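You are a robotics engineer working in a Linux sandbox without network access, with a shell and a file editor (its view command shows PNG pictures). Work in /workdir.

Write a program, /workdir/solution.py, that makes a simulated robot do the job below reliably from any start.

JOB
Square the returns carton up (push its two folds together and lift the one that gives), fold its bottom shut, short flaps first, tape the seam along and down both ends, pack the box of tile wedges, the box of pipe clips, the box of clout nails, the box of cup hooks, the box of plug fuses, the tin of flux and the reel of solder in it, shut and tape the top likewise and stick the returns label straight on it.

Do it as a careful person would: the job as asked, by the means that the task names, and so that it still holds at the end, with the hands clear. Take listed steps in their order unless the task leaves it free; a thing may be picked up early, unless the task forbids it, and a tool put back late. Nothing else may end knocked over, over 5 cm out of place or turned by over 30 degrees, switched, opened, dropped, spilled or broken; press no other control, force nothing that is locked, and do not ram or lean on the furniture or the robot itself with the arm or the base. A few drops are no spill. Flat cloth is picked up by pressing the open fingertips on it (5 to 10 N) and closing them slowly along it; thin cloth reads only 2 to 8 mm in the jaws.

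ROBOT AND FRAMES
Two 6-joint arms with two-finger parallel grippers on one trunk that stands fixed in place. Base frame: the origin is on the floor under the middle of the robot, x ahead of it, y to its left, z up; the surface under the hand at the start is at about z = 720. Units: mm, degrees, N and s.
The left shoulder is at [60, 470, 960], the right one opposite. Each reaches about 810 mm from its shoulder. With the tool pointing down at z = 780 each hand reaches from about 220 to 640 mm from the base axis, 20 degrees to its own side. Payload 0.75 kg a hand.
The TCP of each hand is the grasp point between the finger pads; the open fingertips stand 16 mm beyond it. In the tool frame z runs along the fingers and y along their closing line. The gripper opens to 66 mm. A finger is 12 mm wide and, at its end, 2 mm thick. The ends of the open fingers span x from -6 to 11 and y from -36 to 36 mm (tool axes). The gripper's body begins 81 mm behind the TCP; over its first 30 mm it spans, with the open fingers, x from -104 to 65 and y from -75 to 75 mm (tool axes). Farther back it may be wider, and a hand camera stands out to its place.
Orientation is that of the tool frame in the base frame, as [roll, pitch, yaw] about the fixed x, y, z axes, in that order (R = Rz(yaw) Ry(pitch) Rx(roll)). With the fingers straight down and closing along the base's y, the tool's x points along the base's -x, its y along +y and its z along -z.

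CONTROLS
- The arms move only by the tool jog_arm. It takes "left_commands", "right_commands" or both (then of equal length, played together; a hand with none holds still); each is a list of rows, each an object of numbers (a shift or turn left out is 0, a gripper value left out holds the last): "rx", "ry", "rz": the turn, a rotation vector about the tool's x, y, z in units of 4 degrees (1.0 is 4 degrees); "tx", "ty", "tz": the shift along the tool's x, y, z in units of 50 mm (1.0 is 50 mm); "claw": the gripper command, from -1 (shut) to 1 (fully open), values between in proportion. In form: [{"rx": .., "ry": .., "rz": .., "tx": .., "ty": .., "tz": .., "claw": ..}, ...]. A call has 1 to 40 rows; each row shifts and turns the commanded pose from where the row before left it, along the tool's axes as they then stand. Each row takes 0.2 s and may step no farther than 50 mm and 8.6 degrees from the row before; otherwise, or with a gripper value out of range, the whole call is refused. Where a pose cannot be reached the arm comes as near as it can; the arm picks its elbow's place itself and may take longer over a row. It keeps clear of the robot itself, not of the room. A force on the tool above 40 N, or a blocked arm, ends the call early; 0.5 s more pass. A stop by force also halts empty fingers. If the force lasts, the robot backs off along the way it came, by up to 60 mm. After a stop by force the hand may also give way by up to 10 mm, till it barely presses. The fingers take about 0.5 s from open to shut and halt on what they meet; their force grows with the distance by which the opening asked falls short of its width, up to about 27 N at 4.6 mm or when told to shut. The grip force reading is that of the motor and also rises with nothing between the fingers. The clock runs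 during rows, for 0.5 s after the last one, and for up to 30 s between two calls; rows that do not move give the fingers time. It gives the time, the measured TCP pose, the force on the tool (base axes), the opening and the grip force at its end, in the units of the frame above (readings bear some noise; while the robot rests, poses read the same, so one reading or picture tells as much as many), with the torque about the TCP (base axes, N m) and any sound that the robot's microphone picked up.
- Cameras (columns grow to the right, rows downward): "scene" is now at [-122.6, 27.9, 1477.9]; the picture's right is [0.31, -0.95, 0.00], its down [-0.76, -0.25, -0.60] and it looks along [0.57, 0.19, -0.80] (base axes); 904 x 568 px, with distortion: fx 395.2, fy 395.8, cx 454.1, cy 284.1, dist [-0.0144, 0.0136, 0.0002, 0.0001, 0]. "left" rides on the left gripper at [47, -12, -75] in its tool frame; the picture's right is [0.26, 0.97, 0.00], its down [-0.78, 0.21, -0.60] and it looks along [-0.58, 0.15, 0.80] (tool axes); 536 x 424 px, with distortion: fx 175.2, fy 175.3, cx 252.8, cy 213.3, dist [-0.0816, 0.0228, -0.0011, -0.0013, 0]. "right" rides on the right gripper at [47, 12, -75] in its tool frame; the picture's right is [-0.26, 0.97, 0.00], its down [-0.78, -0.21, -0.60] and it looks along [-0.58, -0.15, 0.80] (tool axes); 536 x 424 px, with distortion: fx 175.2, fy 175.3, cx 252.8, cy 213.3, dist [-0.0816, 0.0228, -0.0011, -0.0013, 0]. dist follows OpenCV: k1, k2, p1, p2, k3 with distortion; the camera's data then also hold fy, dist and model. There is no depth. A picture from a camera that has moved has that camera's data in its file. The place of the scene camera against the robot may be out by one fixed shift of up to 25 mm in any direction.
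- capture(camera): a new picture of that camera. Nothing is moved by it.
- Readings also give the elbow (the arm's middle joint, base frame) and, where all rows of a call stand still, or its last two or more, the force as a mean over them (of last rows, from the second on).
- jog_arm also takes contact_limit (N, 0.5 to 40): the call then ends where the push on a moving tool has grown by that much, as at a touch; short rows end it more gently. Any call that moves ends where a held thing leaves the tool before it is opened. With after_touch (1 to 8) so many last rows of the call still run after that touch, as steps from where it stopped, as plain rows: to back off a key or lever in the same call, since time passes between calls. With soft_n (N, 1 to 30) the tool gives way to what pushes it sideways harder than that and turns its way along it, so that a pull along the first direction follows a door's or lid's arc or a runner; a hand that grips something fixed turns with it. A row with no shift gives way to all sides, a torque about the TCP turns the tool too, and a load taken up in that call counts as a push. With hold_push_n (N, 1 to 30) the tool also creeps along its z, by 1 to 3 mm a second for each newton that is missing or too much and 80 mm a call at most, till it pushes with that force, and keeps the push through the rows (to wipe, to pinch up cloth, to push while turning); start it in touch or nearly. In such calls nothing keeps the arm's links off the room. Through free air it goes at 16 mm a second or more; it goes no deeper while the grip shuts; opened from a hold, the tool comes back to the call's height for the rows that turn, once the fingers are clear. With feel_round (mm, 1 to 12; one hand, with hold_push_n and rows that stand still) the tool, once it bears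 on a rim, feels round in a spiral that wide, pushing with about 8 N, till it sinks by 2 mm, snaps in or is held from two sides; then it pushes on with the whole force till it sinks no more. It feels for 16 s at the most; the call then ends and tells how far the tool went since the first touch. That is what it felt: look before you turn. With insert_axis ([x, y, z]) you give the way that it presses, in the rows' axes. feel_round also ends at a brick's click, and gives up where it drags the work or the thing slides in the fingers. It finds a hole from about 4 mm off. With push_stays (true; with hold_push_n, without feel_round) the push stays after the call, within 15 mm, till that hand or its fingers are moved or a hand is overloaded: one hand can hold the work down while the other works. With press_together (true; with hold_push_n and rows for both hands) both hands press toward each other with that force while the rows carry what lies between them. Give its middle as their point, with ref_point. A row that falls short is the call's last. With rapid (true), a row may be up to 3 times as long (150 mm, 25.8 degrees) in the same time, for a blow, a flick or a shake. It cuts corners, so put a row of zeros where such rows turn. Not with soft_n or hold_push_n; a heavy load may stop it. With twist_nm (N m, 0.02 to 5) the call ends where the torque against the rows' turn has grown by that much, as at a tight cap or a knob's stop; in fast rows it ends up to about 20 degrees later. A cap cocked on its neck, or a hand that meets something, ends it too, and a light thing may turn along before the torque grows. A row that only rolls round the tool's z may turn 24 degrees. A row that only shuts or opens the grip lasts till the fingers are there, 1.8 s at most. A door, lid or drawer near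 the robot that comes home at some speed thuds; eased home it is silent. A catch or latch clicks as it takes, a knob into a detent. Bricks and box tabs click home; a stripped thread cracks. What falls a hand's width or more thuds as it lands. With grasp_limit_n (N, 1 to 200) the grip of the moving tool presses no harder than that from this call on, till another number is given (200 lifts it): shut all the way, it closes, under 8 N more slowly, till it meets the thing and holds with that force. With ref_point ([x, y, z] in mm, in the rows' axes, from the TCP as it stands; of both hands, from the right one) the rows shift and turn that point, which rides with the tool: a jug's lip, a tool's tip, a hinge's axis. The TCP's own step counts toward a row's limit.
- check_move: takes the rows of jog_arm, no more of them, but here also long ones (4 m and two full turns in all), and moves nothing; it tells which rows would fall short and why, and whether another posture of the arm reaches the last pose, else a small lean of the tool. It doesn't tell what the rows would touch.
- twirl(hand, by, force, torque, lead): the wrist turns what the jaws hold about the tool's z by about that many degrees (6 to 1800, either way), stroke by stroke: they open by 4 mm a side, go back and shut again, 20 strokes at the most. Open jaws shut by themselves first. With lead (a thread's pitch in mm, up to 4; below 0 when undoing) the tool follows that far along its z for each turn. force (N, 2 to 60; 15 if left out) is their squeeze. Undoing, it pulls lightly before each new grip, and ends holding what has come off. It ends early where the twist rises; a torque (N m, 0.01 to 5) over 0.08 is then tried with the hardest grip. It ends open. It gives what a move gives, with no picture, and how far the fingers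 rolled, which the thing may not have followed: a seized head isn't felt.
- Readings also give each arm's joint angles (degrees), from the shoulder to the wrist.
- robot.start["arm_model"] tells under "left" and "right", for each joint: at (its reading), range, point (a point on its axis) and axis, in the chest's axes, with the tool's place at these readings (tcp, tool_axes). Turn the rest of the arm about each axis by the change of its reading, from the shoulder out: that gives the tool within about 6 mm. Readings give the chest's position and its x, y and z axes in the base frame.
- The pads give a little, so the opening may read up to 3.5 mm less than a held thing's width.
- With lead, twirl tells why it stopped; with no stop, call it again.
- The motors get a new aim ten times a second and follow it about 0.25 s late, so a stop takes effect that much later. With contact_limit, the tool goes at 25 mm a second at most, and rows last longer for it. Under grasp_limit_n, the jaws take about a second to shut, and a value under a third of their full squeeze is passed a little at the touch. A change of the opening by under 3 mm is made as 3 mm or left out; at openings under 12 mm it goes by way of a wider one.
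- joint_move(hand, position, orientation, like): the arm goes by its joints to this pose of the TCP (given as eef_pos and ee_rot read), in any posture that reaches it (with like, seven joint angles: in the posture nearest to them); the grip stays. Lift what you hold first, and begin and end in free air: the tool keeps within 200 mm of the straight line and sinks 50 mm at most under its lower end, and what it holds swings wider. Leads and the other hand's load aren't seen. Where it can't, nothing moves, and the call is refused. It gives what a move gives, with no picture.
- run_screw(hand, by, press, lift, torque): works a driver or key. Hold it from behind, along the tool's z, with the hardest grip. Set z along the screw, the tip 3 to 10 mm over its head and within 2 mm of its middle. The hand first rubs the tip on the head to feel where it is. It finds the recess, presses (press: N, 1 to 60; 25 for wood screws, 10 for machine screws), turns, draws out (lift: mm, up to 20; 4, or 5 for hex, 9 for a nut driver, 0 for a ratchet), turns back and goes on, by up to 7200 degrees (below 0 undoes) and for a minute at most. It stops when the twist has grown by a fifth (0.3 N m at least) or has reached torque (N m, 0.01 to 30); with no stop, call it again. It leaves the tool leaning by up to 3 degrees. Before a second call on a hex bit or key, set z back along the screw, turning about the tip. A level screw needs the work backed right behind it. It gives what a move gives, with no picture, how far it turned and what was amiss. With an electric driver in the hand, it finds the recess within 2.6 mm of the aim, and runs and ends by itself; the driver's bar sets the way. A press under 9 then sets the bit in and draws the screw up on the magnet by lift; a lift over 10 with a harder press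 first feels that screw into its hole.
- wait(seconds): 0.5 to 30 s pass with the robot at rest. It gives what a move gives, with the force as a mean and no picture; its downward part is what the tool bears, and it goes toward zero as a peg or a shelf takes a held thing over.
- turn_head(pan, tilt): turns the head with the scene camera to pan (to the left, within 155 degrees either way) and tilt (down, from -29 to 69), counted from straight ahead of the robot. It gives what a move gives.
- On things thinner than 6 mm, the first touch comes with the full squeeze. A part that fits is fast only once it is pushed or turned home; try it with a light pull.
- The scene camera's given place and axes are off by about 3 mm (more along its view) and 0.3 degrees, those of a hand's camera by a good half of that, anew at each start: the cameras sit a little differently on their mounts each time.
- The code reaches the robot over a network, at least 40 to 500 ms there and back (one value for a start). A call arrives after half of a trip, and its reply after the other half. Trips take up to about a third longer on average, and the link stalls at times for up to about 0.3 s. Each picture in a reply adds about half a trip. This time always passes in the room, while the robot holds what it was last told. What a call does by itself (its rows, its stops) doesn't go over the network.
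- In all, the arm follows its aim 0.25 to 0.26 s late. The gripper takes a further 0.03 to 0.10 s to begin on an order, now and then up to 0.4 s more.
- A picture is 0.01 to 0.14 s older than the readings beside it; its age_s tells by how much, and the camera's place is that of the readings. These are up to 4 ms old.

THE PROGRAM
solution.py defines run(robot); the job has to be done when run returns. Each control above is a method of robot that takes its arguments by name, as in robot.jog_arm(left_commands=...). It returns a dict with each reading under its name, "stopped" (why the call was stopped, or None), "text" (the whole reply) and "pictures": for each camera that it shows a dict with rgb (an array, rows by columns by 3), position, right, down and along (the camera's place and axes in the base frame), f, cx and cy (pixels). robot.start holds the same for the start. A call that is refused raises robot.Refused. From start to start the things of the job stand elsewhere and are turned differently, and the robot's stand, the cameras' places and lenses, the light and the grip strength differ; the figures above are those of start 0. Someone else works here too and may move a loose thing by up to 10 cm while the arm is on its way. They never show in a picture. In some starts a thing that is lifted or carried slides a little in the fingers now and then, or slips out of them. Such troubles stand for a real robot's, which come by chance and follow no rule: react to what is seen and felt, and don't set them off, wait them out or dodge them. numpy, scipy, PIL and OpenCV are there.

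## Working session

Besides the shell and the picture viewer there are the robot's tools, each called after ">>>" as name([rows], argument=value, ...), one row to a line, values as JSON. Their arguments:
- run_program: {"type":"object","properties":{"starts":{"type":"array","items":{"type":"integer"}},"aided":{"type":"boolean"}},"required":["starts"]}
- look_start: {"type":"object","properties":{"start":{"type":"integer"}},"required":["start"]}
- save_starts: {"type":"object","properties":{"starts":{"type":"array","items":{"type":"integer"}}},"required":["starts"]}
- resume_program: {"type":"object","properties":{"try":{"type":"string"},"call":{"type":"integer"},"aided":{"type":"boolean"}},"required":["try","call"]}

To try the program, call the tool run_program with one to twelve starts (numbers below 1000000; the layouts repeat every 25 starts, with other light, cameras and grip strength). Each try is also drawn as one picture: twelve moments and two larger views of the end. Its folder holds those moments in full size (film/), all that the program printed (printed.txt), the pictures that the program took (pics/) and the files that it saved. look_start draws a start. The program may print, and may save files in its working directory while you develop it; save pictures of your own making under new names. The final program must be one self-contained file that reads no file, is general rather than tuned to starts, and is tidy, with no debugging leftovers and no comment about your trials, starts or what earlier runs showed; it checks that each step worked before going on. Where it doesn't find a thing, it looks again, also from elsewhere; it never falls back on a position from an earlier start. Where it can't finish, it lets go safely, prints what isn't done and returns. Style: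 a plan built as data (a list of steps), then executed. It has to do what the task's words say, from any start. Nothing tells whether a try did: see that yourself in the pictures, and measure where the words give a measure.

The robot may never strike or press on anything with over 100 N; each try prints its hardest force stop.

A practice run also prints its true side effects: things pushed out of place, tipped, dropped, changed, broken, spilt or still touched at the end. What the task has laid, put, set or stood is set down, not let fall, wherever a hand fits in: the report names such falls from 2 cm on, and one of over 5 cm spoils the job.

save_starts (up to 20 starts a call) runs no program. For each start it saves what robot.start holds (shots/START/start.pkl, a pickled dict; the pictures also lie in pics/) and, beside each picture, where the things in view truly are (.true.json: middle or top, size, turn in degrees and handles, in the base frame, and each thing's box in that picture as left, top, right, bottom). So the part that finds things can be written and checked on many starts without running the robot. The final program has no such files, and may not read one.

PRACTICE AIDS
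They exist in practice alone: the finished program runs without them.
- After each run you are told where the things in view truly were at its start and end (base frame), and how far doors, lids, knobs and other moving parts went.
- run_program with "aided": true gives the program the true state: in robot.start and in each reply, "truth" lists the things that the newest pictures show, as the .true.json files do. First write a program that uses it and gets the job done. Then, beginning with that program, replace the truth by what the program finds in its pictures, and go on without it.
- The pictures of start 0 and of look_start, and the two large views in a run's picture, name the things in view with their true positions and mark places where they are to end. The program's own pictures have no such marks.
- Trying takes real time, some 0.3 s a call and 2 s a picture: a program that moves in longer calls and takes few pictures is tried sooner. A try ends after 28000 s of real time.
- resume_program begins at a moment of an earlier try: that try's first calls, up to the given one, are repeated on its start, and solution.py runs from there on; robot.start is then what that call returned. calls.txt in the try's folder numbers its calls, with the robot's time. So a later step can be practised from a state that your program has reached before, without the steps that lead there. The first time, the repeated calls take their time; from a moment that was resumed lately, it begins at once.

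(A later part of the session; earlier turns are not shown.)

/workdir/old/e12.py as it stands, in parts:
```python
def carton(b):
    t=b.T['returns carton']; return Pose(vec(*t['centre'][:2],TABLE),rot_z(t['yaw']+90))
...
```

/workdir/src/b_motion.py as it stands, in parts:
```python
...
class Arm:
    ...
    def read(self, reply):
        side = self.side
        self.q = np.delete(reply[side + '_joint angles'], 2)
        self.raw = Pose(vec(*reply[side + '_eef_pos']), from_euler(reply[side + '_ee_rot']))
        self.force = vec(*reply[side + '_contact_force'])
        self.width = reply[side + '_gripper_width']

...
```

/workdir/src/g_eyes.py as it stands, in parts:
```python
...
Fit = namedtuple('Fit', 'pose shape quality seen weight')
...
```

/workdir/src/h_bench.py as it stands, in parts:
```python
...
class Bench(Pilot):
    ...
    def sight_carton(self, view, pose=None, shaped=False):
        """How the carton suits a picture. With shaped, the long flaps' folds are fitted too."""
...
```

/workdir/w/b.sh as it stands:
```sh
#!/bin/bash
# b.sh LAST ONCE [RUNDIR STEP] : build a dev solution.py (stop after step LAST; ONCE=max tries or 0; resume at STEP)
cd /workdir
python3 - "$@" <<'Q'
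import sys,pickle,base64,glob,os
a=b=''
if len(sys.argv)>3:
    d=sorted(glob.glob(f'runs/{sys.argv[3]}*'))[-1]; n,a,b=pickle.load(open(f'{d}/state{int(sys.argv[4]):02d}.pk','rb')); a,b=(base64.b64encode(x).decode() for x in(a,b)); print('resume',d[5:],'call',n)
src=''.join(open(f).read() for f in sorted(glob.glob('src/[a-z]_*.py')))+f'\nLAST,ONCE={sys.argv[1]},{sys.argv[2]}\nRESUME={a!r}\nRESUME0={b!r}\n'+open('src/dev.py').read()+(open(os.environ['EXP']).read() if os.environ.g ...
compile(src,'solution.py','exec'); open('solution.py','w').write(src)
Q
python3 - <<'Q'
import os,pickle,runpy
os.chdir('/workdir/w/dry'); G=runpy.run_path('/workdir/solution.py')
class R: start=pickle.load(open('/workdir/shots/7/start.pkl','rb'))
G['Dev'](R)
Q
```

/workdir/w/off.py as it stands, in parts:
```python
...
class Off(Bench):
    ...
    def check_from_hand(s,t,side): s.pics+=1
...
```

```bash
cd /workdir; cat src/j_tube.py src/k_flaps.py
```

```text
# ---------------------------------------------------------------- squaring the carton and standing it up

VEE, SQUEEZE, OVERBENT = 20, 22, 133
PINCH = tips_at((-107, 0, 87), frame(rot_y(3.4) @ X, x=-Y))
UNDER_SLAB = block(WORLD, (-300, -700, TABLE), (175, 700, 830))


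def stop_station(pose, blocks, angle, force=0, gap=0, up=0):
    """The shut left fingertips as a stop at the left fold, and later low on the wall that rises from it."""
    c, s = cos_sin(angle)
    rise, tilt = np.interp(angle, (30, 65, 92), (-3, 6, 28)), np.interp(angle, (60, 92), (26, 45))
    point = vec(0, 122, 1) if angle <= 30 else vec(0, 122 - max(rise, 0) * c + 4 * s, 4 + rise * s)
    pitches, rolls = family((-10, 0, 10, 20), (0, 180)).T
    R = np.array([pose.R @ rot_x(-tilt) @ rot_y(-pitch) @ DOWN @ rot_z(roll) for pitch, roll in zip(pitches, rolls)])
    push = pose.R @ vec(0, -force, -3 * (angle < 30 and force > 0))
    return Station(tips_at(pose @ (point + (0, gap, up)), R), SHUT, push, blocks, (), np.abs(pitches) / 30)


def vee_station(pose, blocks, angle, force=0, down=0, gap=0, up=0):
    """The open right jaws on the right fold: one finger behind it, the other's tip on top."""
    c, s = cos_sin(angle)
    top = 11 + 170 * s
    lap = min(OPEN * cos_sin(VEE)[1], top - 1)
    y = -120 - 170 * c - 3.5 * s + lap * min(c / s, math.tan(math.radians(VEE + 5))) * min(1, angle / 9) ** 2
    pitches = np.arange(-10, 31, 5)
    R = np.array([pose.R @ rot_x(VEE) @ rot_y(-pitch) @ DOWN for pitch in pitches])
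    return Station(tips_at(pose @ (0, y - gap, top - lap + up) + OPEN / 2 * R[..., 1], R), OPEN,
                   pose.R @ vec(0, force, -down), blocks, (), np.abs(pitches - min(angle, 90) / 6) / 25)


def squaring_paths(bench, tube, blocks):
    """Both hands push the folds together and the right one lifts its fold. It then goes on alone, well past square."""
    stop, vee = partial(stop_station, tube.pose, blocks), partial(vee_station, tube.pose, blocks)
    start = min(tube.angle, 92) if tube.angle > 8 else 2
    pairs = [(stop(start, 0, gap, up), vee(start, 0, 0, gap, up))
             for gap, up in ((10, 60), (9, 12), (9, 4), (0, 2))]
    if start == 2:
        pairs += [(stop(2, force), vee(2, force, up=2)) for force in (SQUEEZE / 3, 2 * SQUEEZE / 3, SQUEEZE)]
        pairs += [(stop(2, SQUEEZE), vee(angle, SQUEEZE, up=up)) for angle, up in ((4, 7), (8, 10))]
    for angle in [a for a in (12, 15, 20, 25, 30, 40, 50, 60, 70, 80, 86) if a > start] + [92]:
        force = max(4, 3 / cos_sin(angle)[1])
        pairs.append((stop(angle, force * (angle < 85)), vee(angle, force, np.interp(angle, (10, 50, 80, 92), (1, 2, 3, 8)))))
    pairs += [(stop(92, 0, gap, up), pairs[-1][1]) for gap, up in ((25, 30), (70, 90), (120, 150))]
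    left, right = map(list, zip(*pairs))
    right += [vee(angle, 2, 7) for angle in (100, 110, 120, 127, OVERBENT)]
    right += [vee(angle, 1, 4) for angle in (127, 120, 110, 100, 90)]
    right += [vee(90, 0, 0, gap, up) for gap, up in ((0, 5), (40, 25), (80, 60))]
    return bench.plan_both(left, right, turn=11)


def feel_table(bench, path):
    """Lowers a hand till it sinks no more, and corrects the arm's height and its path by where that is."""
    arm = bench.arms[path.side]
    for _ in range(6):
        height = arm.pose.p[2]
        bench.move(**{path.side: arm.goal.shifted(-2.5 * Z)})
        if arm.pose.p[2] > height - 0.7 and arm.pose.p[2] > arm.goal.p[2] + 2:
            break
    half = arm.width / 2 + 2
    error = np.clip((arm.pose @ family((-6, 11), (-half, half), (TIP,)))[:, 2].min() - TABLE, -6, 6)
    arm.base[2] -= error
    path.knots[:] = moved(path.side, path.knots, error * Z)


def square(bench):
    bench.review()
    left, right = paths = with_room(bench, lambda blocks: squaring_paths(bench, bench.carton, blocks))
    bench.reach_for(*paths)
    bench.tread(paths, 1, 3, 8)
    for path in paths if bench.carton.angle <= 8 else ():
        feel_table(bench, path)
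    bench.tread(paths, 2, 9, 4)
    bench.tread(paths, 9, len(left.knots), 10, 3)
    bench.tread([right], len(left.knots), -8, 10)
    bench.call('wait', seconds=10)
    bench.tread([right], -8, None, 10)
    bench.carton.angle = 92


def check_square(bench):
    tube, view = bench.carton, bench.look()
    tube.angle = max((2, 35, 65, 92), key=lambda angle: fit(tube_parts, [view], tube.pose, (angle,), size=130).weight)
    bench.follow_carton(view)
    if abs(tube.angle - 90) > 7:
        raise Trouble('the carton is not square')


def standing_path(bench, tube, blocks):
    """The right hand pinches the top wall's near flap, turns that end up and sets the carton on its site.

    Returns that path and the room that the carton takes on it."""
    shear = -85 * cos_sin(tube.angle)[0]
    pinch, site = PINCH.shifted(shear * Y), work_sites(bench)[0]
    start, turn = tube.pose @ (0, shear, 0), wrap(yaw_of(site) - 270 - yaw_of(tube.pose))
    ways = family((340, 370, 400), (-200, -160, -120), (0.3, 0.45, 0.6))
    ways[:, 0] += site.p[0] - 380

    def hanging(f, lift):
        pitch = np.interp(f, (0, 0.55), (11.6, 90))
        c, s = cos_sin(pitch)
        return stack([Pose(vec(*(np.interp(f, (0, 0.55, 1), at) for at in zip(start, (x, y), site.p)),
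                               TABLE + HALF_TUBE * s + 88 * c + lift),
                           tube.pose.R @ rot_z(np.interp(f, (first, 1), (0, turn))) @ rot_y(pitch)) for x, y, first in ways])

    cartons = [hanging(f, np.interp(f, (0, 0.1, 0.45, 0.6), (3, 10, 15, 28))) for f in np.linspace(0, 1, 15)]
    outline = family(np.linspace(-1, 1, 8), np.linspace(-1, 1, 8), (-1, 1)) * (HALF_TUBE, HALF_LENGTH, 88)
    swept = np.array([c.p[:, None] + outline @ c.R.swapaxes(1, 2) for c in cartons[1:]]).swapaxes(0, 1).reshape(len(ways), -1, 3)
    gap = gap_to_blocks(Balls(swept, np.full(swept.shape[1], 4.0)), [*blocks, SLAB])
    cost = np.where(gap > 0, 2 * np.maximum(0, 1 - gap / 20), np.inf)
    lying = Pose(np.tile(start + 88 * Z, (len(ways), 1)), np.tile(tube.pose.R, (len(ways), 1, 1)))
    reach = [lying @ tips_at(pinch @ (TIP * Z) + d, rot_y(11.6) @ pinch.R) for d in ((-62, 0, 40), (-58, 0, 8), (0, 0, -2))]
    stations = [Station(poses, OPEN, NO_PUSH, blocks, (), cost) for poses in reach]
    stations += [Station(poses @ pinch, SHUT, NO_PUSH, blocks) for poses in cartons + [hanging(1, 12)]]
    stations += [Station(hanging(1, 0) @ pinch, SHUT, -2 * Z, blocks), Station(hanging(1, 70) @ pinch, 30, NO_PUSH, blocks)]
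    path = bench.plan('right', stations)
    low = swept[path.picks[0]][swept[path.picks[0], :, 2] < TABLE + 50]
    return path, Balls(low * (1, 1, 0) + (TABLE + 18) * Z, np.full(len(low), 22.0))


def stand(bench):
    bench.review()
    make_room(bench, standing_path(bench, bench.carton, bench.fixtures())[1])
    path, _ = standing_path(bench, bench.carton, bench.things())
    bench.reach_for(path)
    bench.tread([path], 1, 3, 10)
    bench.grip(right=SHUT)
    bench.tread([path], 3, -3, 14, 4)
    bench.tread([path], -3, -1, 6)
    bench.grip(right=30)
    bench.carton = Carton(work_sites(bench)[0], BOTTOM_UP)
    bench.tread([path], -1, None, 15)


def opening_room(bench, pose, spare):
    """The room that the carton and the hands need to square it at a pose and stand it up; None if that cannot be done."""
    fixtures, hulls = bench.fixtures(), [Tube(pose, angle).hull() for angle in (2, OVERBENT)]
    room = joined(*(ground(hull, 4 + spare) for hull in hulls))
    if gap_to_blocks(room, fixtures + [UNDER_SLAB]) < 0:
        return None
    try:
        paths = squaring_paths(bench, Tube(pose, 2), fixtures)
        if min(path.room for path in paths) < spare / 2:
            return None
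        path, swept = standing_path(bench, Tube(pose, 92), fixtures)
    except OutOfReach:
        return None
    if max(p.cost for p in (*paths, path)) > 2.2 - spare / 20:
        return None
    flat, leaning = ground(hulls[0], 10), ground(block(pose, (-HALF_TUBE, 0, 0), (HALF_TUBE, 160, 0)), 10)
    return joined(flat, leaning, swept, room_of(bench, *paths, path))


def opening_place(bench):
    """The nearest pose at which the flat carton can be opened, and the room that it takes on its way and there."""
    now = bench.carton.pose
    room = opening_room(bench, now, 0)
    if room:
        return now, room
    yaw = yaw_of(now)
    moves = family(range(-60, 121, 15), range(-90, 121, 15), (0, -yaw / 2, -yaw))
    for x, y, turn in sorted(moves, key=lambda move: norm(move * (1, 1, 2))):
        pose = Pose(now.p + (x, y, 0), rot_z(yaw + turn))
        lane = joined(*(ground(Tube(now.toward(pose, f), 2).hull(), 4) for f in (0.35, 0.7)))
        room = gap_to_blocks(lane, bench.fixtures()) > 0 and opening_room(bench, pose, 12)
        if room:
            return pose, joined(room, lane)
    raise Trouble('there is no room to open the carton')


def clear_table(bench):
    """Moves the wares away that lie where the carton is to be worked on, or that no hand could take from beside it."""
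    bottom, packing, _ = work_sites(bench)
    bodies = [ground(Carton(bottom.toward(packing, f), UPRIGHT).body(), 25) for f in (0, 0.5, 1)]
    gun = [ground(box, 45) for box in bench.gun.blocks()]
    bench.reserved = joined(*bodies, *gun)
    blocks = bench.fixtures() + [block(packing, (-134, -99, 0), (134, 99, UPRIGHT + FLAP))]

    def can_take(ware, blocks):
        return any(bench.rate(side, table_stations(ware, ware.pose, blocks)).min() < 3 for side in SIDES)

    def shut_in(ware):
        return not can_take(ware, blocks) and can_take(ware, bench.fixtures())

    make_room(bench, joined(opening_place(bench)[1], *bodies), shut_in)


def check_cleared(bench):
    bench.review()
    if any(lies_in(ground(Carton(site, UPRIGHT).body(), 5), ware) for site in work_sites(bench)[:2] for ware in bench.loose()):
        raise Trouble('a ware still lies where the carton is to stand')


def lay_out(bench):
    """Draws the flat carton, with both hands pressed on it, to where it can be opened."""
    bench.review()
    pose, room = opening_place(bench)
    now = bench.carton.pose
    if pose is now:
        return
    make_room(bench, room)
    now = bench.carton.pose
    leans = family(range(-20, 31, 10), range(-30, 31, 10), (0, 90, 180, 270))
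    R = np.array([rot_y(-pitch) @ rot_x(tilt) @ DOWN @ rot_z(roll) for pitch, tilt, roll in leans])

    def stations(spot, blocks):
        pull = 3 * unit(pose @ spot - now @ spot)
        way = [(0, 50, NO_PUSH), (0, 12, NO_PUSH), (0, 2, -6 * Z), *((f, 2, pull - 6 * Z) for f in (0.1, 0.4, 0.7, 1)),
               (1, 12, NO_PUSH), (1, 50, NO_PUSH)]
        return [Station(tips_at(now.toward(pose, f) @ spot + up * Z, R), SHUT, push, blocks, (),
                        np.abs(leans[:, :2]).sum(1) / 60) for f, up, push in way]

    paths = with_room(bench, lambda blocks: bench.plan_both(stations(vec(-10, 70, 8), blocks), stations(vec(-10, -210, 11), blocks)))
    bench.reach_for(*paths)
    bench.tread(paths, 1, None, 7)
    bench.carton.pose = pose


def check_laid_out(bench):
    bench.review()
    if not opening_room(bench, bench.carton.pose, 0):
        raise Trouble('the flat carton does not lie where it can be opened')


# ---------------------------------------------------------------- folding flaps

# A crease springs back by two fifths, so a short flap is bent this far to stay out of the long flaps' way.
TUCKED, SPRUNG = 140, 53


def folding(flap, last, reach):
    """Fold, reach from the crease, gap and force of a fingertip that folds a flap."""
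    torques = (50, 500, 500, 500) if flap in LONG else (50, 400, 325, 250 if last == TUCKED else 150)
    return [(0, reach, 40, 0), (0, reach, 20, 0)] + [
        (fold, reach, 0, np.interp(fold, (0, 15, 80, last), torques) / reach)
        for fold in (*range(0, 90, 15), *np.linspace(90, last, 4 if flap in SHORT else 1))]


def in_turn(first, second):
    """Two opposite foldings, staggered: the light carton would slide off if both creases had to give at once.

    The second fingertip backs its wall while the first flap goes half way, then catches up."""
    backing = [(0, -4, gap, force * cos_sin(fold)[0]) for fold, _, gap, force in first[:6]] + [(0, 25, 5, 0)]
    return first[:6] + first[5:6] * 5 + first[6:], backing + second[2:]


def flap_stations(carton, flap, way, blocks, least_lean=-20, along=0, later=()):
    """Shut fingertips on a folding's way. They bear down as they push, and end clear of the blocks that come later."""
    leans, tilts, rolls = family(range(least_lean, 61, 10), range(-60, 61, 10), range(0, 360, 90)).T
    R = carton.hinge(flap).R @ np.array([rot_x(tilt) @ rot_y(lean) @ DOWN @ rot_z(roll)
                                         for lean, tilt, roll in zip(leans, tilts, rolls)])
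    stations = []
    for fold, reach, gap, force in way:
        axes, board = carton.flap(flap, fold), [carton.flap_block(flap, fold)]
        avoid = [*carton.blocks(but=[flap]), *blocks, *(board if gap > 10 else ()), *(later if fold == way[-1][0] else ())]
        stations.append(Station(tips_at(axes @ (4 + gap, along, reach), R), SHUT,
                                -force * axes.R @ vec(1, 0, 0.5 * (fold < 50 and reach > 0)), avoid, board, np.abs(tilts) / 100))
    return stations


def check_folded(bench, side, flap, fold):
    """Feels whether a hand has got its flap as far as it should."""
    out, _, up = bench.carton.hinge(flap).local(bench.arms[side].pose @ (TIP * Z))
    if not -16 < math.degrees(math.atan2(4 - out, up)) % 360 - fold < (12 if flap in LONG else 25):
        raise Trouble('a flap does not go down')


def fold_pair(bench, flaps, last, reach):
    """Folds two opposite flaps with both hands and holds them till their creases have set."""
    ways = in_turn(*(folding(flap, last, reach) for flap in flaps))
    paths = with_room(bench, lambda blocks: bench.plan_both(
        *(flap_stations(bench.carton, flap, way, blocks) for flap, way in zip(flaps, ways)), turn=15))
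    bench.reach_for(*paths)
    bench.tread(paths, 1, None, 6)
    for side, flap in zip(SIDES, flaps):
        check_folded(bench, side, flap, last)
    bench.call('wait', seconds=26)
    bench.retreat(*paths)
    check_unmoved(bench, dict.fromkeys(flaps, 90 if flaps is SHORT else SPRUNG))


def check_unmoved(bench, folds):
    """Fingers that went their way have folded the flaps, unless the carton has gone with them."""
    carton, before = bench.carton, bench.carton.pose
    was, carton.folds = carton.folds, {**carton.folds, **folds}
    bench.follow_carton(bench.look())
    if norm(carton.pose.p - before.p) > 25:
        carton.folds = was
        raise Trouble('the carton has slid away from the fingers')


def fold_bottom(bench):
    bench.review()
    if bench.carton.folds[NEAR] == 0:
        fold_pair(bench, SHORT, TUCKED, 50)
    fold_pair(bench, LONG, 90, 55)


def fold_top(bench):
    """Over the wares only the near short flap can be tucked in; the far one is held till a long flap covers it."""
    carton = bench.carton
    bench.review()
    blocks = bench.things()
    passing = {flap: [carton.flap_block(flap, fold) for fold in range(15, 91, 15)] for flap in LONG}
    first, second = in_turn(folding(NEAR, TUCKED, 50), folding(FAR, 97, 50))
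    near, far = bench.plan_both(flap_stations(carton, NEAR, first, blocks),
                                flap_stations(carton, FAR, second, blocks, 10, -35, passing[LEFT]), turn=15)
    bench.reach_for(near, far)
    bench.tread([near, far], 1, None, 6)
    check_folded(bench, 'left', NEAR, TUCKED)
    check_folded(bench, 'right', FAR, 97)
    bench.call('wait', seconds=25)
    bench.retreat(near)
    carton.folds.update(dict.fromkeys(SHORT, 90))
    left = bench.plan('left', flap_stations(carton, LEFT, folding(LEFT, 90, 70), blocks, 0, 0, passing[RIGHT]), turn=15)
    bench.reach_for(left)
    bench.tread([left], 1, None, 6)
    check_folded(bench, 'left', LEFT, 90)
    carton.folds[LEFT] = 90
    for shift in ((0, 0, 0), (0, 0, 25), (-10, 15, 45)):
        bench.move(10, right=bench.right.goal.shifted(carton.pose.R @ shift))
    right = bench.plan('right', flap_stations(carton, RIGHT, folding(RIGHT, 90, 60), blocks, 0), turn=15)
    bench.reach_for(right)
    bench.tread([right], 1, None, 6)
    check_folded(bench, 'right', RIGHT, 90)
    bench.call('wait', seconds=25)
    bench.retreat(left, right)
    check_unmoved(bench, dict.fromkeys(LONG, SPRUNG))


def check_flaps(bench):
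    if min(bench.sight_carton(bench.look(), shaped=True).shape) < 20:
        raise Trouble('a long flap has not kept its fold')


# ---------------------------------------------------------------- moving the carton between both hands

def squeezing_paths(bench, blocks, height, start, way, force):
    """Open fingertips press on both long walls and take the axes between them from a start along a way."""
    hull = bench.carton.hull()
    moments = [(start, 35, 0), (start, 10, 0), *((axes, 0, force) for axes in (start, *way)), (way[-1], 10, 0), (way[-1], 35, 0)]
    slopes, rolls = family(range(-50, 51, 10), (0, 180)).T

    def stations(s):
        R = np.array([rot_x(s * slope) @ frame(-s * Y, y=X) @ rot_z(roll) for slope, roll in zip(slopes, rolls)])
        return [Station(axes @ tips_at((0, s * (HALF_WIDTH + 2 + gap), 0), R), OPEN, -s * push * axes.R[:, 1], blocks + [TOP],
                        [Block(axes.ahead(hull.half[2] - height), hull.half)], np.abs(slopes) / 60)
                for axes, gap, push in moments]

    return bench.plan_both(stations(-1), stations(1), turn=26 if len(way) > 4 else None)


def turn_over(bench):
    carton, site, height = bench.carton, work_sites(bench)[1], 105

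    def paths_for(blocks):
        start, end = carton.pose.shifted(height * Z), site.shifted((carton.top - height) * Z)
        plans = []
        for sense in (1, -1):
            way = [start.shifted(up * Z) for up in (40, 80)]
            way += [carton.pose.toward(site, angle / 180) @ Pose(215 * Z, rot_y(sense * angle)) for angle in range(0, 181, 15)]
            way += [end @ Pose(up * Z, rot_y(180)) for up in (90, 50, 15, -2)]
            with suppress(OutOfReach):
                plans.append(squeezing_paths(bench, blocks, height, start, way, 12))
        if not plans:
            raise OutOfReach('the hands cannot turn the carton over')
        return min(plans, key=lambda paths: sum(path.cost for path in paths))

    bench.review()
    make_room(bench, ground(Carton(site, UPRIGHT).body(), 15))
    paths = with_room(bench, paths_for)
    bench.reach_for(*paths)
    bench.tread(paths, 1, None, 10, 4)
    bench.carton = Carton(site, UPRIGHT)
    bench.reserved = joined(ground(bench.carton.body(), 35), *(ground(box, 45) for box in bench.gun.blocks()))


def slide(bench, site):
    bench.review()
    start, end = bench.carton.pose.shifted(75 * Z), site.shifted(75 * Z)
    paths = squeezing_paths(bench, bench.things(), 75, start, [start.toward(end, 0.5), end], 14)
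    bench.reach_for(*paths)
    bench.tread(paths, 1, None, 8, 4)
    bench.carton.pose = site


def slide_on(bench):
    slide(bench, work_sites(bench)[2])


def check_site(bench, number):
    bench.review()
    site, pose = work_sites(bench)[number], bench.carton.pose
    if norm(site.p - pose.p) > 45 or site.angle_to(pose) > 14:
        raise Trouble('the carton does not stand where it should')
```

```bash
cd /workdir; cat src/l_tape.py src/m_label.py w/off.py
```

```text
# ---------------------------------------------------------------- taping

def gun_grip(lean):
    """The tool in the gun's axes. Lifted, the gun sinks till its handle bears on the hand."""
    return tips_at((60, 0, 7), rot_y(-lean) @ DOWN)


ROLLER, GUN_HOLD = vec(235.3, -33.5, GUN_LIFT), gun_grip(36)
GUN_BALLS = np.array([[u, 0, 0, 17] for u in range(-50, 80, 20)]
                     + [[133 + 29 * c, 25 + 29 * s, 0, 25] for c, s in map(cos_sin, range(0, 360, 30))]
                     + [[u, v, w, 12] for u, v in ((190, -15), (205, -15), (235, -33)) for w in (-17, 0, 17)], float)
GUN_LOAD = Load(np.column_stack([GUN_HOLD.local(GUN_BALLS[:, :3] + GUN_LIFT * Z), GUN_BALLS[:, 3]]), 4.5,
                GUN_HOLD.local((130, 10, GUN_LIFT)), GUN_HOLD.local(ROLLER), GUN_HOLD.R.T @ Z)
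# The knots of the tape's way at which the roller has met the far wall, has left it, holds the flaps and meets the near wall.
ON_FAR_WALL, ON_TOP, HOLDING, ON_NEAR_WALL = 3, 10, 15, 35


def roller_station(carton, blocks, x, z, slopes, push=(0, 0), like=None, sway=(0,)):
    """The gun with its roller on the seam's line, z above the top, and its nose down by one of some slopes."""
    slopes, rolls, yaws = family(slopes, sway, sway).T
    R = np.array([rot_z(yaw) @ rot_x(roll) @ rot_y(-slope) @ frame(Y, x=-X) for slope, roll, yaw in zip(slopes, rolls, yaws)])
    cost = (np.abs(rolls) + np.abs(yaws)) / 6 + (np.abs(slopes - like) / 20 if like else 0)
    return Station(carton.pose @ Pose(vec(x, 0, carton.top + z) - R @ ROLLER, R) @ GUN_HOLD, SHUT,
                   carton.pose.R @ vec(push[0], 0, push[1]), blocks, [carton.body()], cost)


def tape_stations(carton, blocks, depth):
    """Up the far wall from a depth, along the top, down the near wall, and there the blade tipped into the tape."""
    at, steep, flat = partial(roller_station, carton, blocks), range(80, 96, 5), range(22, 39, 4)
    way = [at(-136 - gap, -depth, steep, (force, 0), 88) for gap, force in ((25, 0), (8, 0), (0, 6))]
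    way += [at(-136, -down, steep, (6, 0), 85) for down in (30, 15, 5)]
    way += [at(-124 - 12 * c, 12 * s, range(70, 91, 5), (3 * c, -3 * s), 80) for c, s in map(cos_sin, (0, 30, 60, 90))]
    way += [at(x, 12, range(22, 86, 4), (0, -7), sway=range(-8, 9, 4)) for x in range(-114, 115, 12)]
    way += [at(x, z, flat, push, 28) for x, z, push in (
        (130, 12, (2, -5)), (148, 10, (3, -1)), (150, -5, (2, -2)), (140, -15, (0, -2)), (137, -20, (-7, -2)),
        (137, -32, (-7, -2)), (137, -depth, (-7, -2)))]
    for slope in (42, 50, 56, 61):
        c, s = cos_sin(slope)
        way.append(at(125 + max(12, 24.5 * s - 11 * c), -depth, (slope,), (-5, 0)))
    return way + [at(x, z, (58,)) for x, z in ((145, -depth), (172, -depth), (175, 40))]


def straddle_stations(carton, blocks):
    """The open left jaws press both long flaps shut at the near end."""
    leans, yaws, rolls = family(range(30, 61, 10), range(-30, 1, 10), (0, 180)).T
    R = carton.pose.R @ np.array([rot_z(yaw) @ rot_y(lean) @ DOWN @ rot_z(roll) for lean, yaw, roll in zip(leans, yaws, rolls)])
    return [Station(tips_at(carton.pose @ (95, 0, carton.top + up), R), OPEN, -force * Z, blocks, carton.walls(), np.abs(yaws) / 60)
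            for up, force in ((80, 0), (44, 2), (20, 14), (3, 14))]


def steady_stations(carton, blocks):
    """The shut left fingertips hold the carton down beside the seam."""
    leans, yaws, rolls = family((30, 45, 60), range(-120, -29, 30), (0, 180)).T
    R = carton.pose.R @ np.array([rot_z(yaw) @ rot_y(lean) @ DOWN @ rot_z(roll) for lean, yaw, roll in zip(leans, yaws, rolls)])
    return [Station(tips_at(carton.pose @ (-20, -68, carton.top + up), R), SHUT, -force * Z, blocks, carton.walls(),
                    np.abs(leans - 50) / 40 + np.abs(yaws + 90) / 60) for up, force in ((40, 0), (8, 0), (3, 14))]


def take_gun(bench):
    gun, arm = bench.gun, bench.right

    def path(stay):
        return bench.plan('right', [Station(stack([(gun.pose @ gun_grip(34)).shifted(up * Z)]), 50, NO_PUSH, bench.things(gun))
                                    for up in (70, 30, 0)], stay=stay)

    bench.reach_for(path(False))
    bench.check_from_hand(gun, 'right')
    down = path(True)
    bench.tread([down], 0, None, 12)
    bench.grip(right=SHUT)
    if not 16 < arm.width < 27:
        raise Trouble('the grip has missed the tape gun')
    arm.load, arm.held = GUN_LOAD, Held(gun, bench.gun_home @ GUN_HOLD, bench.gun_home, arm.width)
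    gun.pose = None
    bench.follow(12, right=slack(down.knots[::-1]))


def felt(bench, knots, axis):
    """The right hand's further knots, shifted by how far along an axis the roller has met the carton from where it should."""
    arm = bench.right
    miss = (arm.pose @ GUN_LOAD.point - arm.goal @ GUN_LOAD.point) @ axis
    return moved('right', knots, 0.8 * np.clip(miss, -10, 10) * axis)


def tape(bench):
    carton = bench.carton
    bench.review(bench.gun)
    seam, blocks = carton.pose.R[:, 0], bench.things(bench.gun)
    stations = tape_stations(carton, blocks, 56 if carton.top == BOTTOM_UP else 43)
    run = bench.plan('right', stations, turn=11, beside=[None], load=GUN_LOAD)
    first, second = (bench.swept('right', knots, GUN_LOAD) for knots in (run.knots[:HOLDING], run.knots[HOLDING - 1:]))
    press = bench.plan('left', straddle_stations(carton, blocks), beside=[None, None, None, first])
    steady = bench.plan('left', steady_stations(carton, blocks), beside=[second])
    folds = dict(carton.folds)
    bench.reach_for(press)
    bench.tread([press], 1, None, 8)
    carton.folds.update(dict.fromkeys(LONG, 90))
    try:
        take_gun(bench)
        bench.reach_for(run)
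        bench.heard = ''
        bench.tread([run], 1, ON_FAR_WALL, 5, 3)
        bench.follow(5, 3, right=felt(bench, run.knots[ON_FAR_WALL:ON_TOP], seam) + run.knots[ON_TOP:HOLDING])
        if 'rip' not in bench.heard:
            raise Trouble('the tape has not caught on the carton')
    except Trouble:
        carton.folds = folds
        raise
    knots = felt(bench, run.knots[HOLDING:], Z)
    for way in (bench.left.goal, bench.left.goal.shifted(40 * Z),
                Way(bench.left.goal.shifted(carton.pose.R @ (30, -70, 50)), SHUT)):
        bench.move(left=way)
    bench.reach_for(steady)
    bench.tread([steady], 1, None, 8)
    bench.follow(6, 3, right=knots[:ON_NEAR_WALL - HOLDING])
    bench.follow(5, 3, right=felt(bench, knots[ON_NEAR_WALL - HOLDING:], seam))
    bench.retreat(steady)
    bench.rest('left')
    put_back(bench, 'right')


def tape_cover(view, origin, along, across):
    """The share of a line on the carton along which the picture is more orange than to both sides of it."""
    def tint(offsets):
        samples = Samples(view, origin + along[:, None] + np.array(offsets)[:, None] * across)
        return np.median(samples.red - samples.blue, 1)

    return np.mean(tint(range(-12, 13, 4)) > np.maximum(tint(range(-66, -37, 4)), tint(range(38, 67, 4))) + 0.1)


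def check_tape(bench):
    carton, view = bench.carton, bench.look()
    bench.follow_carton(view, shaped=True)
    if min(carton.folds[flap] for flap in LONG) < 75:
        raise Trouble('the flaps are not held shut')
    carton.folds.update(dict.fromkeys(LONG, 90))
    seam, across = carton.pose.R[:, 0], carton.pose.R[:, 1]
    if tape_cover(view, carton.pose @ (0, 0, carton.top), np.arange(-108, 109, 6)[:, None] * seam, across) < 0.8:
        raise Trouble('the tape does not cover the seam')


def gun_misplaced(bench):
    gun = bench.gun
    return norm(gun.pose @ gun.middle - bench.gun_home @ gun.middle) > 28 or gun.pose.angle_to(bench.gun_home) > 16


def settle_gun(bench):
    """Sets the gun in its place once more if it has come to lie off it."""
    bench.find_again(bench.gun, bench.look())
    if gun_misplaced(bench):
        take_gun(bench)
        put_back(bench, 'right')


def check_gun(bench):
    bench.find_again(bench.gun, bench.look())
    if gun_misplaced(bench):
        raise Trouble('the tape gun is not back in its place')


# ---------------------------------------------------------------- the label

LABEL_ROW = 44.0
LABEL_LOAD = Load(np.column_stack([family((-28, 0, 28), (-15, 15), (40, 75, 105)), np.full(18, 12)]), 0.05, TIP * Z, TIP * Z, None)
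STUCK_LABEL = [Part('card', plate(134, 80, 0)), Part(None, plate(122, 82, 0)), Part('pale', plate(112, 74, 0)),
               Part(None, plate(96, 60, 0))]


def pinch_station(pose, point, tilt, opening, avoid=(), touch=()):
    """Jaws that close upward and point along a pose's x, down by a tilt; either finger may be on top."""
    R = np.array([frame(rot_y(tilt) @ X, x=s * Y) for s in (1, -1)])
    return Station(pose @ tips_at(point, R), opening, NO_PUSH, avoid, touch)


def peel_stations(bench):
    """In at the label's free end, and up and back with it."""
    pose, blocks = bench.label.pose.shifted((LABEL_LIFT + 4) * Z), bench.obstacles(bench.label)
    way = [(-100, 55, 24), (-97, 0, 24), (-67, 0, 24), (-43, 0, 24), (-43, 10, SHUT), (-43, 25, SHUT), (-53, 50, SHUT),
           (-63, 90, SHUT), (-93, 120, SHUT)]
    return [pinch_station(pose, (x, 0, z), 28, opening, blocks) for x, z, opening in way]


def laying_stations(carton):
    """The label's hanging end touches down first; the rest is swung down after it, and the jaws draw off."""
    pose = carton.pose @ Pose(vec(0, LABEL_ROW, carton.top), rot_z(180))
    way = [(-27, 90, 20, SHUT), (-27, 60, 20, SHUT)]
    way += [(57 - 98 * cos_sin(angle)[0], 3 + 98 * cos_sin(angle)[1], tilt, SHUT)
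            for angle, tilt in ((30, 20), (22, 20), (15, 22), (8, 25), (2, 28))]
    way += [(-41, 10, 28, 12), (-55, 10, 28, 12), (-75, 14, 28, 12), (-85, 40, 28, 12)]
    return [pinch_station(pose, (x, 0, z), tilt, opening, (), [carton.body()]) for x, z, tilt, opening in way]


def stick_label(bench):
    arm = bench.right
    bench.review(bench.label)
    lay = laying_stations(bench.carton)
    if arm.load is not LABEL_LOAD:
        pick = [(bench.rate('right', peel_stations(bench)) + bench.rate('right', lay)).argmin()]
        bench.reach_for(bench.plan('right', picked(peel_stations(bench), pick)))
        bench.check_from_hand(bench.label, 'right')
        peel = bench.plan('right', picked(peel_stations(bench), pick), stay=True)
        bench.tread([peel], 0, 2, 12)
        bench.tread([peel], 2, 4, 6)
        bench.grip(right=SHUT)
        bench.tread([peel], 4, None, 5)
        arm.load = LABEL_LOAD
        arm.label_side = pick
    path = bench.plan('right', picked(lay, arm.label_side), load=NO_LOAD)
    bench.reach_for(path)
    arm.load = NO_LOAD
    bench.tread([path], 1, 7, 5)
    bench.grip(right=12)
    bench.tread([path], 7, None, 5)


def stuck_label(bench):
    """How a label on the carton's top suits a picture."""
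    carton, view = bench.carton, bench.look()
    bench.follow_carton(view)
    spots = [carton.pose @ Pose(vec(x, LABEL_ROW - 4, carton.top), np.eye(3)) for x in (0, -30, 30)]
    return max((fit(lambda: STUCK_LABEL, [view], spot, slack=8) for spot in spots), key=lambda f: f.quality)


def check_label(bench):
    if stuck_label(bench).quality < 0:
        raise Trouble('no label shows on the carton')


def press_label(bench):
    """Dabs the label down; wiping would drag the carton."""
    label, carton = stuck_label(bench).pose, bench.carton
    R = np.array([carton.pose.R @ rot_z(yaw) @ rot_y(lean) @ DOWN for yaw, lean in family(range(0, 360, 30), (0, 10, 20))])
    spots = [(-44, 20), (-44, -20), (-8, -20), (-8, 20), (22, 20), (22, -20), (46, -20), (46, 20)]
    way = [(*spots[0], 45, 0)] + [(*spot, up, force) for spot in spots for up, force in ((14, 0), (2, 6), (14, 0))]
    path = bench.plan('right', [Station(tips_at(label @ (x, y, up), R), SHUT, -force * Z, (), [carton.body()])
                                for x, y, up, force in way + [(*spots[-1], 45, 0)]])
    bench.reach_for(path)
    bench.tread([path], 1, None, 6)


def check_label_straight(bench):
    seen = stuck_label(bench)
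    if seen.quality < 0 or abs(wrap(yaw_of(seen.pose) - yaw_of(bench.carton.pose), 180)) > 8:
        raise Trouble('the label does not lie straight on the carton')
# offline run of the whole plan on a kinematic robot with perfect (noisy) sight: off.py STARTS [noise] [last step]
import sys,time,traceback,builtins
exec(open('/workdir/w/lay.py').read().split("if __name__")[0])
S7=pickle.load(open('/workdir/shots/7/start.pkl','rb'))
LAY=pickle.load(open('/workdir/w/layouts.pk','rb'))
class Fake:
    class Refused(Exception): pass
    start=S7
class Off(Bench):
    def call(s,control,**k): s.calls+=1; s.heard+='rip snap'; return {'stopped':None}
    def play(s,knots,tries=3):
        s.calls+=1; s.rows+=len(next(iter(knots.values()))); s.heard+='rip'
        for side,run in knots.items():
            a=s.arms[side]; a.trail+=[k.q for k in run]; a.q=a.aim=a.order=run[-1].q; a.push=run[-1].push
            for k in run:
                if k.opening is not None: a.opening=k.opening
    def pin(s,side): s.arms[side].exact=True
    def grip(s,**k):
        for side,o in k.items():
            a=s.arms[side]; a.opening=a.width=o; tip=a.goal@(TIP*Z)
            if o==0:
                for w in s.loose():
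                    if norm(w.pose.p-tip)<30: a.width=w.size[1]-2
                if s.gun.pose and norm(s.gun.pose@(60,0,7)-tip)<10: a.width=22
    def capture(s,c): s.pics+=1
    def review(s,*t): s.look(); s.follow_carton(None)
    def follow_carton(s,v,shaped=False):
        c=s.carton
        if getattr(c,'seen',None) is not c.pose:
            if hasattr(c,'seen') or not isinstance(c,Tube): c.pose=c.pose@slid(*(s.rng.uniform(-1,1,3)*s.noise*(1,1,.35)))
            c.seen=c.pose
    def check_from_hand(s,t,side): s.pics+=1
    def find(s,t,v): return False
    def find_again(s,t,v): pass
    def plan(s,side,st,**k):
        p=Bench.plan(s,side,st,**k); s.last=p; return p
    def reach_for(s,*ps):
        s.worst=max(s.worst,*(p.cost for p in ps)); Bench.reach_for(s,*ps)
def survey_(b):
    L=LAY[b.start]; b.carton=Tube(on_table(*L['carton']),2); b.gun.pose=on_table(*L['gun']); b.label.pose=on_table(*L['label'])
    for w in b.wares: w.pose=on_table(*L[w.name])
    take_stock(b)
def tape_cover(*a): return 1
def stuck_label(b): b.look(); return Fit(b.carton.pose@Pose(vec(0,40,105),np.eye(3)),(),1,1,1)
_convey,_drag=convey,drag
def convey(b,w,g,r):
    b.ev+=f"{'p' if r<len(g.give) else 'T'}{b.wares.index(w)}{g.side[0]}{g.cost:.1f} "; _convey(b,w,g,r)
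def drag(b,w,room):
    p=w.pose; r=_drag(b,w,room)
    if w.pose is not p: b.ev+=f'D{b.wares.index(w)} '
    return r
def one(start,noise=0,last=99,verbose=False):
    b=Off(Fake); b.start=start; b.calls=b.rows=b.pics=0; b.noise=noise; b.rng=np.random.default_rng(start+100*int(noise)); b.ev=''; t=time.process_time(); b.hist=[]
    for i,st in enumerate(PLAN[:last+1]):
        b.worst=0; p0=b.carton and b.carton.pose
        try:
            (survey_ if i==0 else st.act)(b)
            if st.act is square: b.look(); b.follow_carton(None)
            elif i: st.check(b)
        except Trouble as e:
            b.ev+=f'FAIL[{i} {st.words}: {e}]'
            if verbose: traceback.print_exc()
            break
        if st.act is lay_out and b.carton.pose is not p0: b.ev+='K(%d,%d,%d) '%(*(b.carton.pose.p-p0.p)[:2],yaw_of(b.carton.pose)-yaw_of(p0))
        if b.worst>2.5 and 'pack' not in st.words: b.ev+=f'!{i}:{b.worst:.1f} '
        b.hist.append([w.pose for w in b.wares])
    print(start,b.ev,f'| {b.rows*.2+b.calls*.6:.0f}s {b.pics}pics cpu{time.process_time()-t:.0f}',flush=True); return b
if __name__=='__main__':
    starts=eval(sys.argv[1]); starts=[starts] if isinstance(starts,int) else list(starts); a=[float(sys.argv[2]) if len(sys.argv)>2 else 0,int(sys.argv[3]) if len(sys.argv)>3 else 99]
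    if len(starts)==1: one(starts[0],*a,True)
    else:
        import multiprocessing as mp
        def job(s):
            try: one(s,*a)
            except Exception: print(s,traceback.format_exc()[-600:])
        with mp.Pool(2) as P: P.map(job,starts,1)
```

```bash
cd /workdir; python3 - <<'E'
s=open('w/off.py').read()
s=s.replace("    def check_from_hand(s,t,side): s.pics+=1","    def sight_carton(s,v,pose=None,shaped=False): return Fit(s.carton.pose,(53,53),1,1,1)\n    def check_from_hand(s,t,side): s.pics+=1")
open('w/off.py','w').write(s)
E
export OMP_NUM_THREADS=1 OPENBLAS_NUM_THREADS=1; python3 w/off.py 7; w/b.sh 99 2 059 5; cat w/lg.sh; cat w/z.py
```

```text
7 T1l1.8 T4r3.3 !6:2.7 p0l3.0 p1l3.4 p2l2.5 p3l5.2 p4r3.0 p5l3.4 p6l2.4 !17:2.7  | 739s 56pics cpu30
resume 059_start7 call 118
#!/bin/bash
R=$(ls -dt /workdir/runs/* | head -1); [ -n "$1" ] && R=$(ls -d /workdir/runs/$(printf %03d $1)_* | tail -1)
sed -E 's/ (bbf|btf|fbf|ftf|lbf|ltf|rbf|rtf)=-?[01]\b//g; s/ w0//g; s/ r[01] / /g; s/ t0//; s/  +/ /g' $R/log.txt | cut -c1-${W:-200}; tail -3 $R/printed.txt | cut -c1-300
# z.py RUN cols px width point|gun pats... : upright zoomed views -> w/m.jpg
exec(open('/workdir/w/lib.py').read())
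def zoom(v,P,width,px,g=0.7):
    d=unit(P-v.pose.p); r=unit(np.cross(d,Z)); dn=np.cross(d,r); a=np.linspace(-width/2,width/2,px)[:,None]
    im=sample(v.rgb,v.project(grid(P,a*r,a*dn)),cv2.INTER_CUBIC)[:,:,::-1]; im=(255*(im/255.)**g).astype(np.uint8).copy()
    cv2.putText(im,f'{v.n}{v.camera[0]}',(3,14),0,0.5,(0,255,255),1); return im
if __name__=='__main__':
    run,cols,px,width,pt=int(sys.argv[1]),int(sys.argv[2]),int(sys.argv[3]),float(sys.argv[4]),sys.argv[5]; rig=fakerig(); ims=[]
    for pat in sys.argv[6:]:
        for v in getviews(rig,run,'%03d_*'%int(pat) if pat.isdigit() else pat):
            if pt.startswith('gun'):
                P=rig.right.true_pose(v.joints['right'])@tips_at((60,0,-22),rot_y(-32)@DOWN).inverse()@(225,-24,0)
            elif pt in SIDES: P=rig.arms[pt].true_pose(v.joints[pt])@(0,0,16)
            else: P=vec(*map(float,pt.split(',')))
            ims.append(zoom(v,P,width,px))
    tile(ims,cols)
```

>>> resume_program(try="059_start7", call=118, aided=true)

```text
start 7: the program ran to its end; ended at 434 s after 38 calls; force stops 0; side effects: none; picture: runs/060_start7/film.png
truly, at the start (base frame, mm): returns carton middle [390.0, -75.0, 722.0], turned -90.0 degrees; box of tile wedges middle [391.0, 173.0, 738.0], turned -16.0 degrees; returns carton inside top [345.0, -75.0, 808.0], turned -90.0 degrees; box of pipe clips middle [247.0, 144.0, 737.0], turned -10.0 degrees; box of clout nails middle [556.0, 247.0, 736.0], turned 45.0 degrees; box of cup hooks middle [244.0, 295.0, 734.0], turned -54.0 degrees; box of plug fuses middle [572.0, -89.0, 731.0], turned -177.0 degrees; tin of flux middle [621.0, 72.0, 737.0], turned -66.0 degrees; reel of solder middle [452.0, 312.0, 734.0], turned -78.0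 degrees; returns label middle [615.0, -395.0, 795.0], turned -90.0 degrees; returns carton front bottom flap middle [296.0, -75.0, 722.0], turned to 0.0 degrees (shut 90.0, open 0.0); returns carton left bottom flap middle [300.0, -40.0, 729.0], turned to 0.0 degrees (shut 90.0, open 0.0); returns carton left wall middle [390.0, -40.0, 729.0], turned to 2.0 degrees (shut 90.0, open 0.0); returns carton back bottom flap middle [296.0, -245.0, 732.0], turned to 0.0 degrees (shut 90.0, open 0.0); returns carton back wall middle [390.0, -245.0, 732.0], turned to 178.0 degrees (shut 90.0, open 0.0); returns carton left top flap middle [480.0, -40.0, 729.0], turned to 0.0 degrees (shut 90.0, open 0.0)
truly, at the end (base frame, mm): returns carton middle [349.0, -44.0, 856.0], turned -128.0 degrees; box of tile wedges middle [393.0, 181.0, 738.0], turned -16.0 degrees; returns carton inside top [417.0, -97.0, 901.0], turned -128.0 degrees; box of pipe clips middle [363.0, 275.0, 737.0], turned -34.0 degrees; box of clout nails middle [556.0, 247.0, 736.0], turned 45.0 degrees; box of cup hooks middle [244.0, 295.0, 734.0], turned -54.0 degrees; box of plug fuses middle [305.0, -460.0, 731.0], turned -178.0 degrees; tin of flux middle [621.0, 72.0, 737.0], turned -66.0 degrees; reel of solder middle [452.0, 312.0, 734.0], turned -78.0 degrees; returns label middle [615.0, -395.0, 795.0], turned -90.0 degrees; returns carton right bottom flap middle [296.0, -222.0, 946.0], turned to -1.3 degrees (shut 90.0, open 0.0); returns carton back bottom flap middle [396.0, -209.0, 950.0], turned to 1.3 degrees (shut 90.0, open 0.0); returns carton right wall middle [297.0, -222.0, 856.0], turned to 53.6 degrees (shut 90.0, open 0.0); red tape gun middle [424.0, -523.0, 749.0], turned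 5.0 degrees; returns carton back wall middle [397.0, -210.0, 856.0], turned to 126.4 degrees (shut 90.0, open 0.0); returns carton right top flap middle [296.0, -222.0, 767.0], turned to -1.4 degrees (shut 90.0, open 0.0)
truly, parts that move: returns carton front bottom flap turns from 90 (shut) to 0 (open) degrees: 0 at the start, -2 to 0.6 on the way, 0.5 at the end; returns carton left bottom flap turns from 90 (shut) to 0 (open) degrees: 0 at the start, 0 to 3.2 on the way, 1.4 at the end; returns carton left wall turns from 90 (shut) to 0 (open) degrees: 2 at the start, 2 to 135 on the way, 53.6 at the end; returns carton back bottom flap turns from 90 (shut) to 0 (open) degrees: 0 at the start, -3.7 to 1.3 on the way, 1.3 at the end; returns carton back wall turns from 90 (shut) to 0 (open) degrees: 178 at the start, 45 to 178 on the way, 126.4 at the end; returns carton left top flap turns from 90 (shut) to 0 (open) degrees: 0 at the start, 0 to 0 on the way, -0 at the end; returns carton right bottom flap turns from 90 (shut) to 0 (open) degrees: -0 at the start, -1.3 to 2.7 on the way, -1.3 at the end; returns carton back top flap turns from 90 (shut) to 0 (open) degrees: 0 at the start, 0 to 1.3 on the way, 1.3 at the end
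fold the bottom shut: a flap does not go down
fold the bottom shut: the left hand finds no room at [ 317. -185.  927.]
FAILED at 5
```

```bash
cd /workdir; w/lg.sh 60; w/lg.sh 59 | grep -A30 '== 5' | grep -v travel
```

```text
== 5 fold the bottom shut n=118 t=322 cpu=1
 [119s] C 417,2,856 y165 t90 bw=92
 carton 390,-82,165 -> 390,-82,165 q0.82
120 travel L 224,-38,965 e 0,-1,-3 F 0,0,2
121 travel R 553,-138,908 e -2,1,0 F -7,-2,1 w30
122 grip R 553,-137,908 e -1,1,0 F -6,-2,-1
124 fold_pair L 291,-63,876 e -15,-4,-7 r2 F -3,8,0 R 502,-122,924 e 29,-15,41 r6 F -2,-8,31
!! fold the bottom shut: a flap does not go down
126 back_out R 558,-136,907 e 3,2,-1 F -1,-1,1
128 back_out L 224,-37,967 e -1,0,-1 F 1,-5,0
129 travel L 306,473,1054 e -2,-1,-1 F 3,0,1
130 travel R 313,-475,1049 e 1,0,-4 F 3,0,2
 [131s] C 349,-44,856 y-128 t90 bw=126 rw=54
 carton 390,-82,165 -> 360,-129,-138 q0.77
 find tin of flux 1 False 
 [132s] C 349,-44,856 y-128 t90 bw=126 rw=54
133 travel L 247,330,863 e 1,-1,1 F 1,0,1
134 grip L 245,330,862 e 0,-1,1 F 0,1,2 w66
 [135l]
136 travel L 305,474,1054 e -2,1,-1 F 1,0,-1 w66
137 travel L 235,162,857 e -5,0,-2 F -2,4,0 w66
 [138l]
139 travel L 306,475,1055 e -2,1,0 F 2,-1,2 w66
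140 travel L 432,343,829 e -2,-4,2 F -3,1,0 w66
 [141l]
142 travel L 307,473,1055 e 0,-1,0 F 4,0,0 w66
143 travel L 488,138,826 e -1,-6,-1 F -5,4,0 w66
 [144l]
145 travel L 306,476,1055 e -2,2,0 F 3,0,2 w66
146 travel R 479,-226,830 e 0,3,-3 F -6,-1,1
147 grip R 481,-225,831 e 1,4,-2 F -3,-2,1 w66
 [148r]
149 travel R 315,-476,1052 e 3,-2,-1 F 3,0,1 w66
150 travel R 261,-381,838 e 1,1,0 F 1,0,2 w66
 [151r]
152 travel R 312,-474,1050 e 0,0,-3 F 0,0,-2 w66
 find tin of flux 7 619,73,119 q0.35 err -2,1,0
!! fold the bottom shut: the left hand finds no room at [ 317. -185. 927.]
153 back_out R 313,-475,1052 e 1,0,-2 F 0,1,-2 w66
154 back_out L 304,476,1053 e -4,2,-1 F 0,0,0 w66
!! FAILED at 5
155 back_out R 313,-475,1052 e 1,0,-2 F 0,0,-2 w66
156 back_out L 304,476,1053 e -4,2,-1 F 0,0,0 w66
fold the bottom shut: a flap does not go down
fold the bottom shut: the left hand finds no room at [ 317. -185.  927.]
FAILED at 5
== 5 fold the bottom shut n=118 t=322 cpu=4
 [119s] C 417,2,856 y165 t90 bw=92
 carton 390,-82,165 -> 390,-82,165 q0.81
 carton 390,-82,165 -> 390,-83,165 q0.82
 carton 390,-82,165 -> 389,-82,164 q0.82
 carton 390,-82,165 -> 389,-82,165 q0.81
 carton 390,-82,165 -> 390,-82,165 q0.81
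122 grip R 544,-130,966 e -1,4,0 F -2,-1,0
123 fold_pair L 301,-60,879 e -4,-1,-4 F 1,6,2 R 477,-105,882 e 2,1,-1 F -9,-3,2
125 fold_pair L 227,-37,966 e -1,0,-2 F 1,-8,0 R 546,-135,966 e 0,-1,-1 F 7,4,1
 [128s] C 415,0,856 y165 t90 bw=92 lbf=99 rbf=100
 carton 389,-82,164 -> 386,-84,165 q0.76
 carton 389,-82,164 -> 387,-84,165 q0.76
 carton 389,-82,164 -> 388,-84,165 q0.76
 carton 389,-82,164 -> 387,-84,165 q0.76
 carton 389,-82,164 -> 386,-84,165 q0.76
131 fold_pair L 393,-40,900 e -6,2,-21 r2 F -1,0,0 R 375,-122,915 e -3,-2,-11 F -1,0,2
133 fold_pair L 423,50,970 e 0,-1,-2 F 6,-3,-2 R 353,-210,980 e -1,3,3 F 3,3,2
 [136s] C 363,-89,856 y180 t90 bbf=31 bw=92 lbf=91 rbf=92
 carton 388,-84,165 -> 354,-175,179 4,63 q0.68
 carton 388,-84,165 -> 348,-180,173 -14,43 q0.68
 carton 388,-84,165 -> 352,-174,179 28,32 q0.70
 carton 388,-84,165 -> 351,-217,135 91,42 q0.61
```

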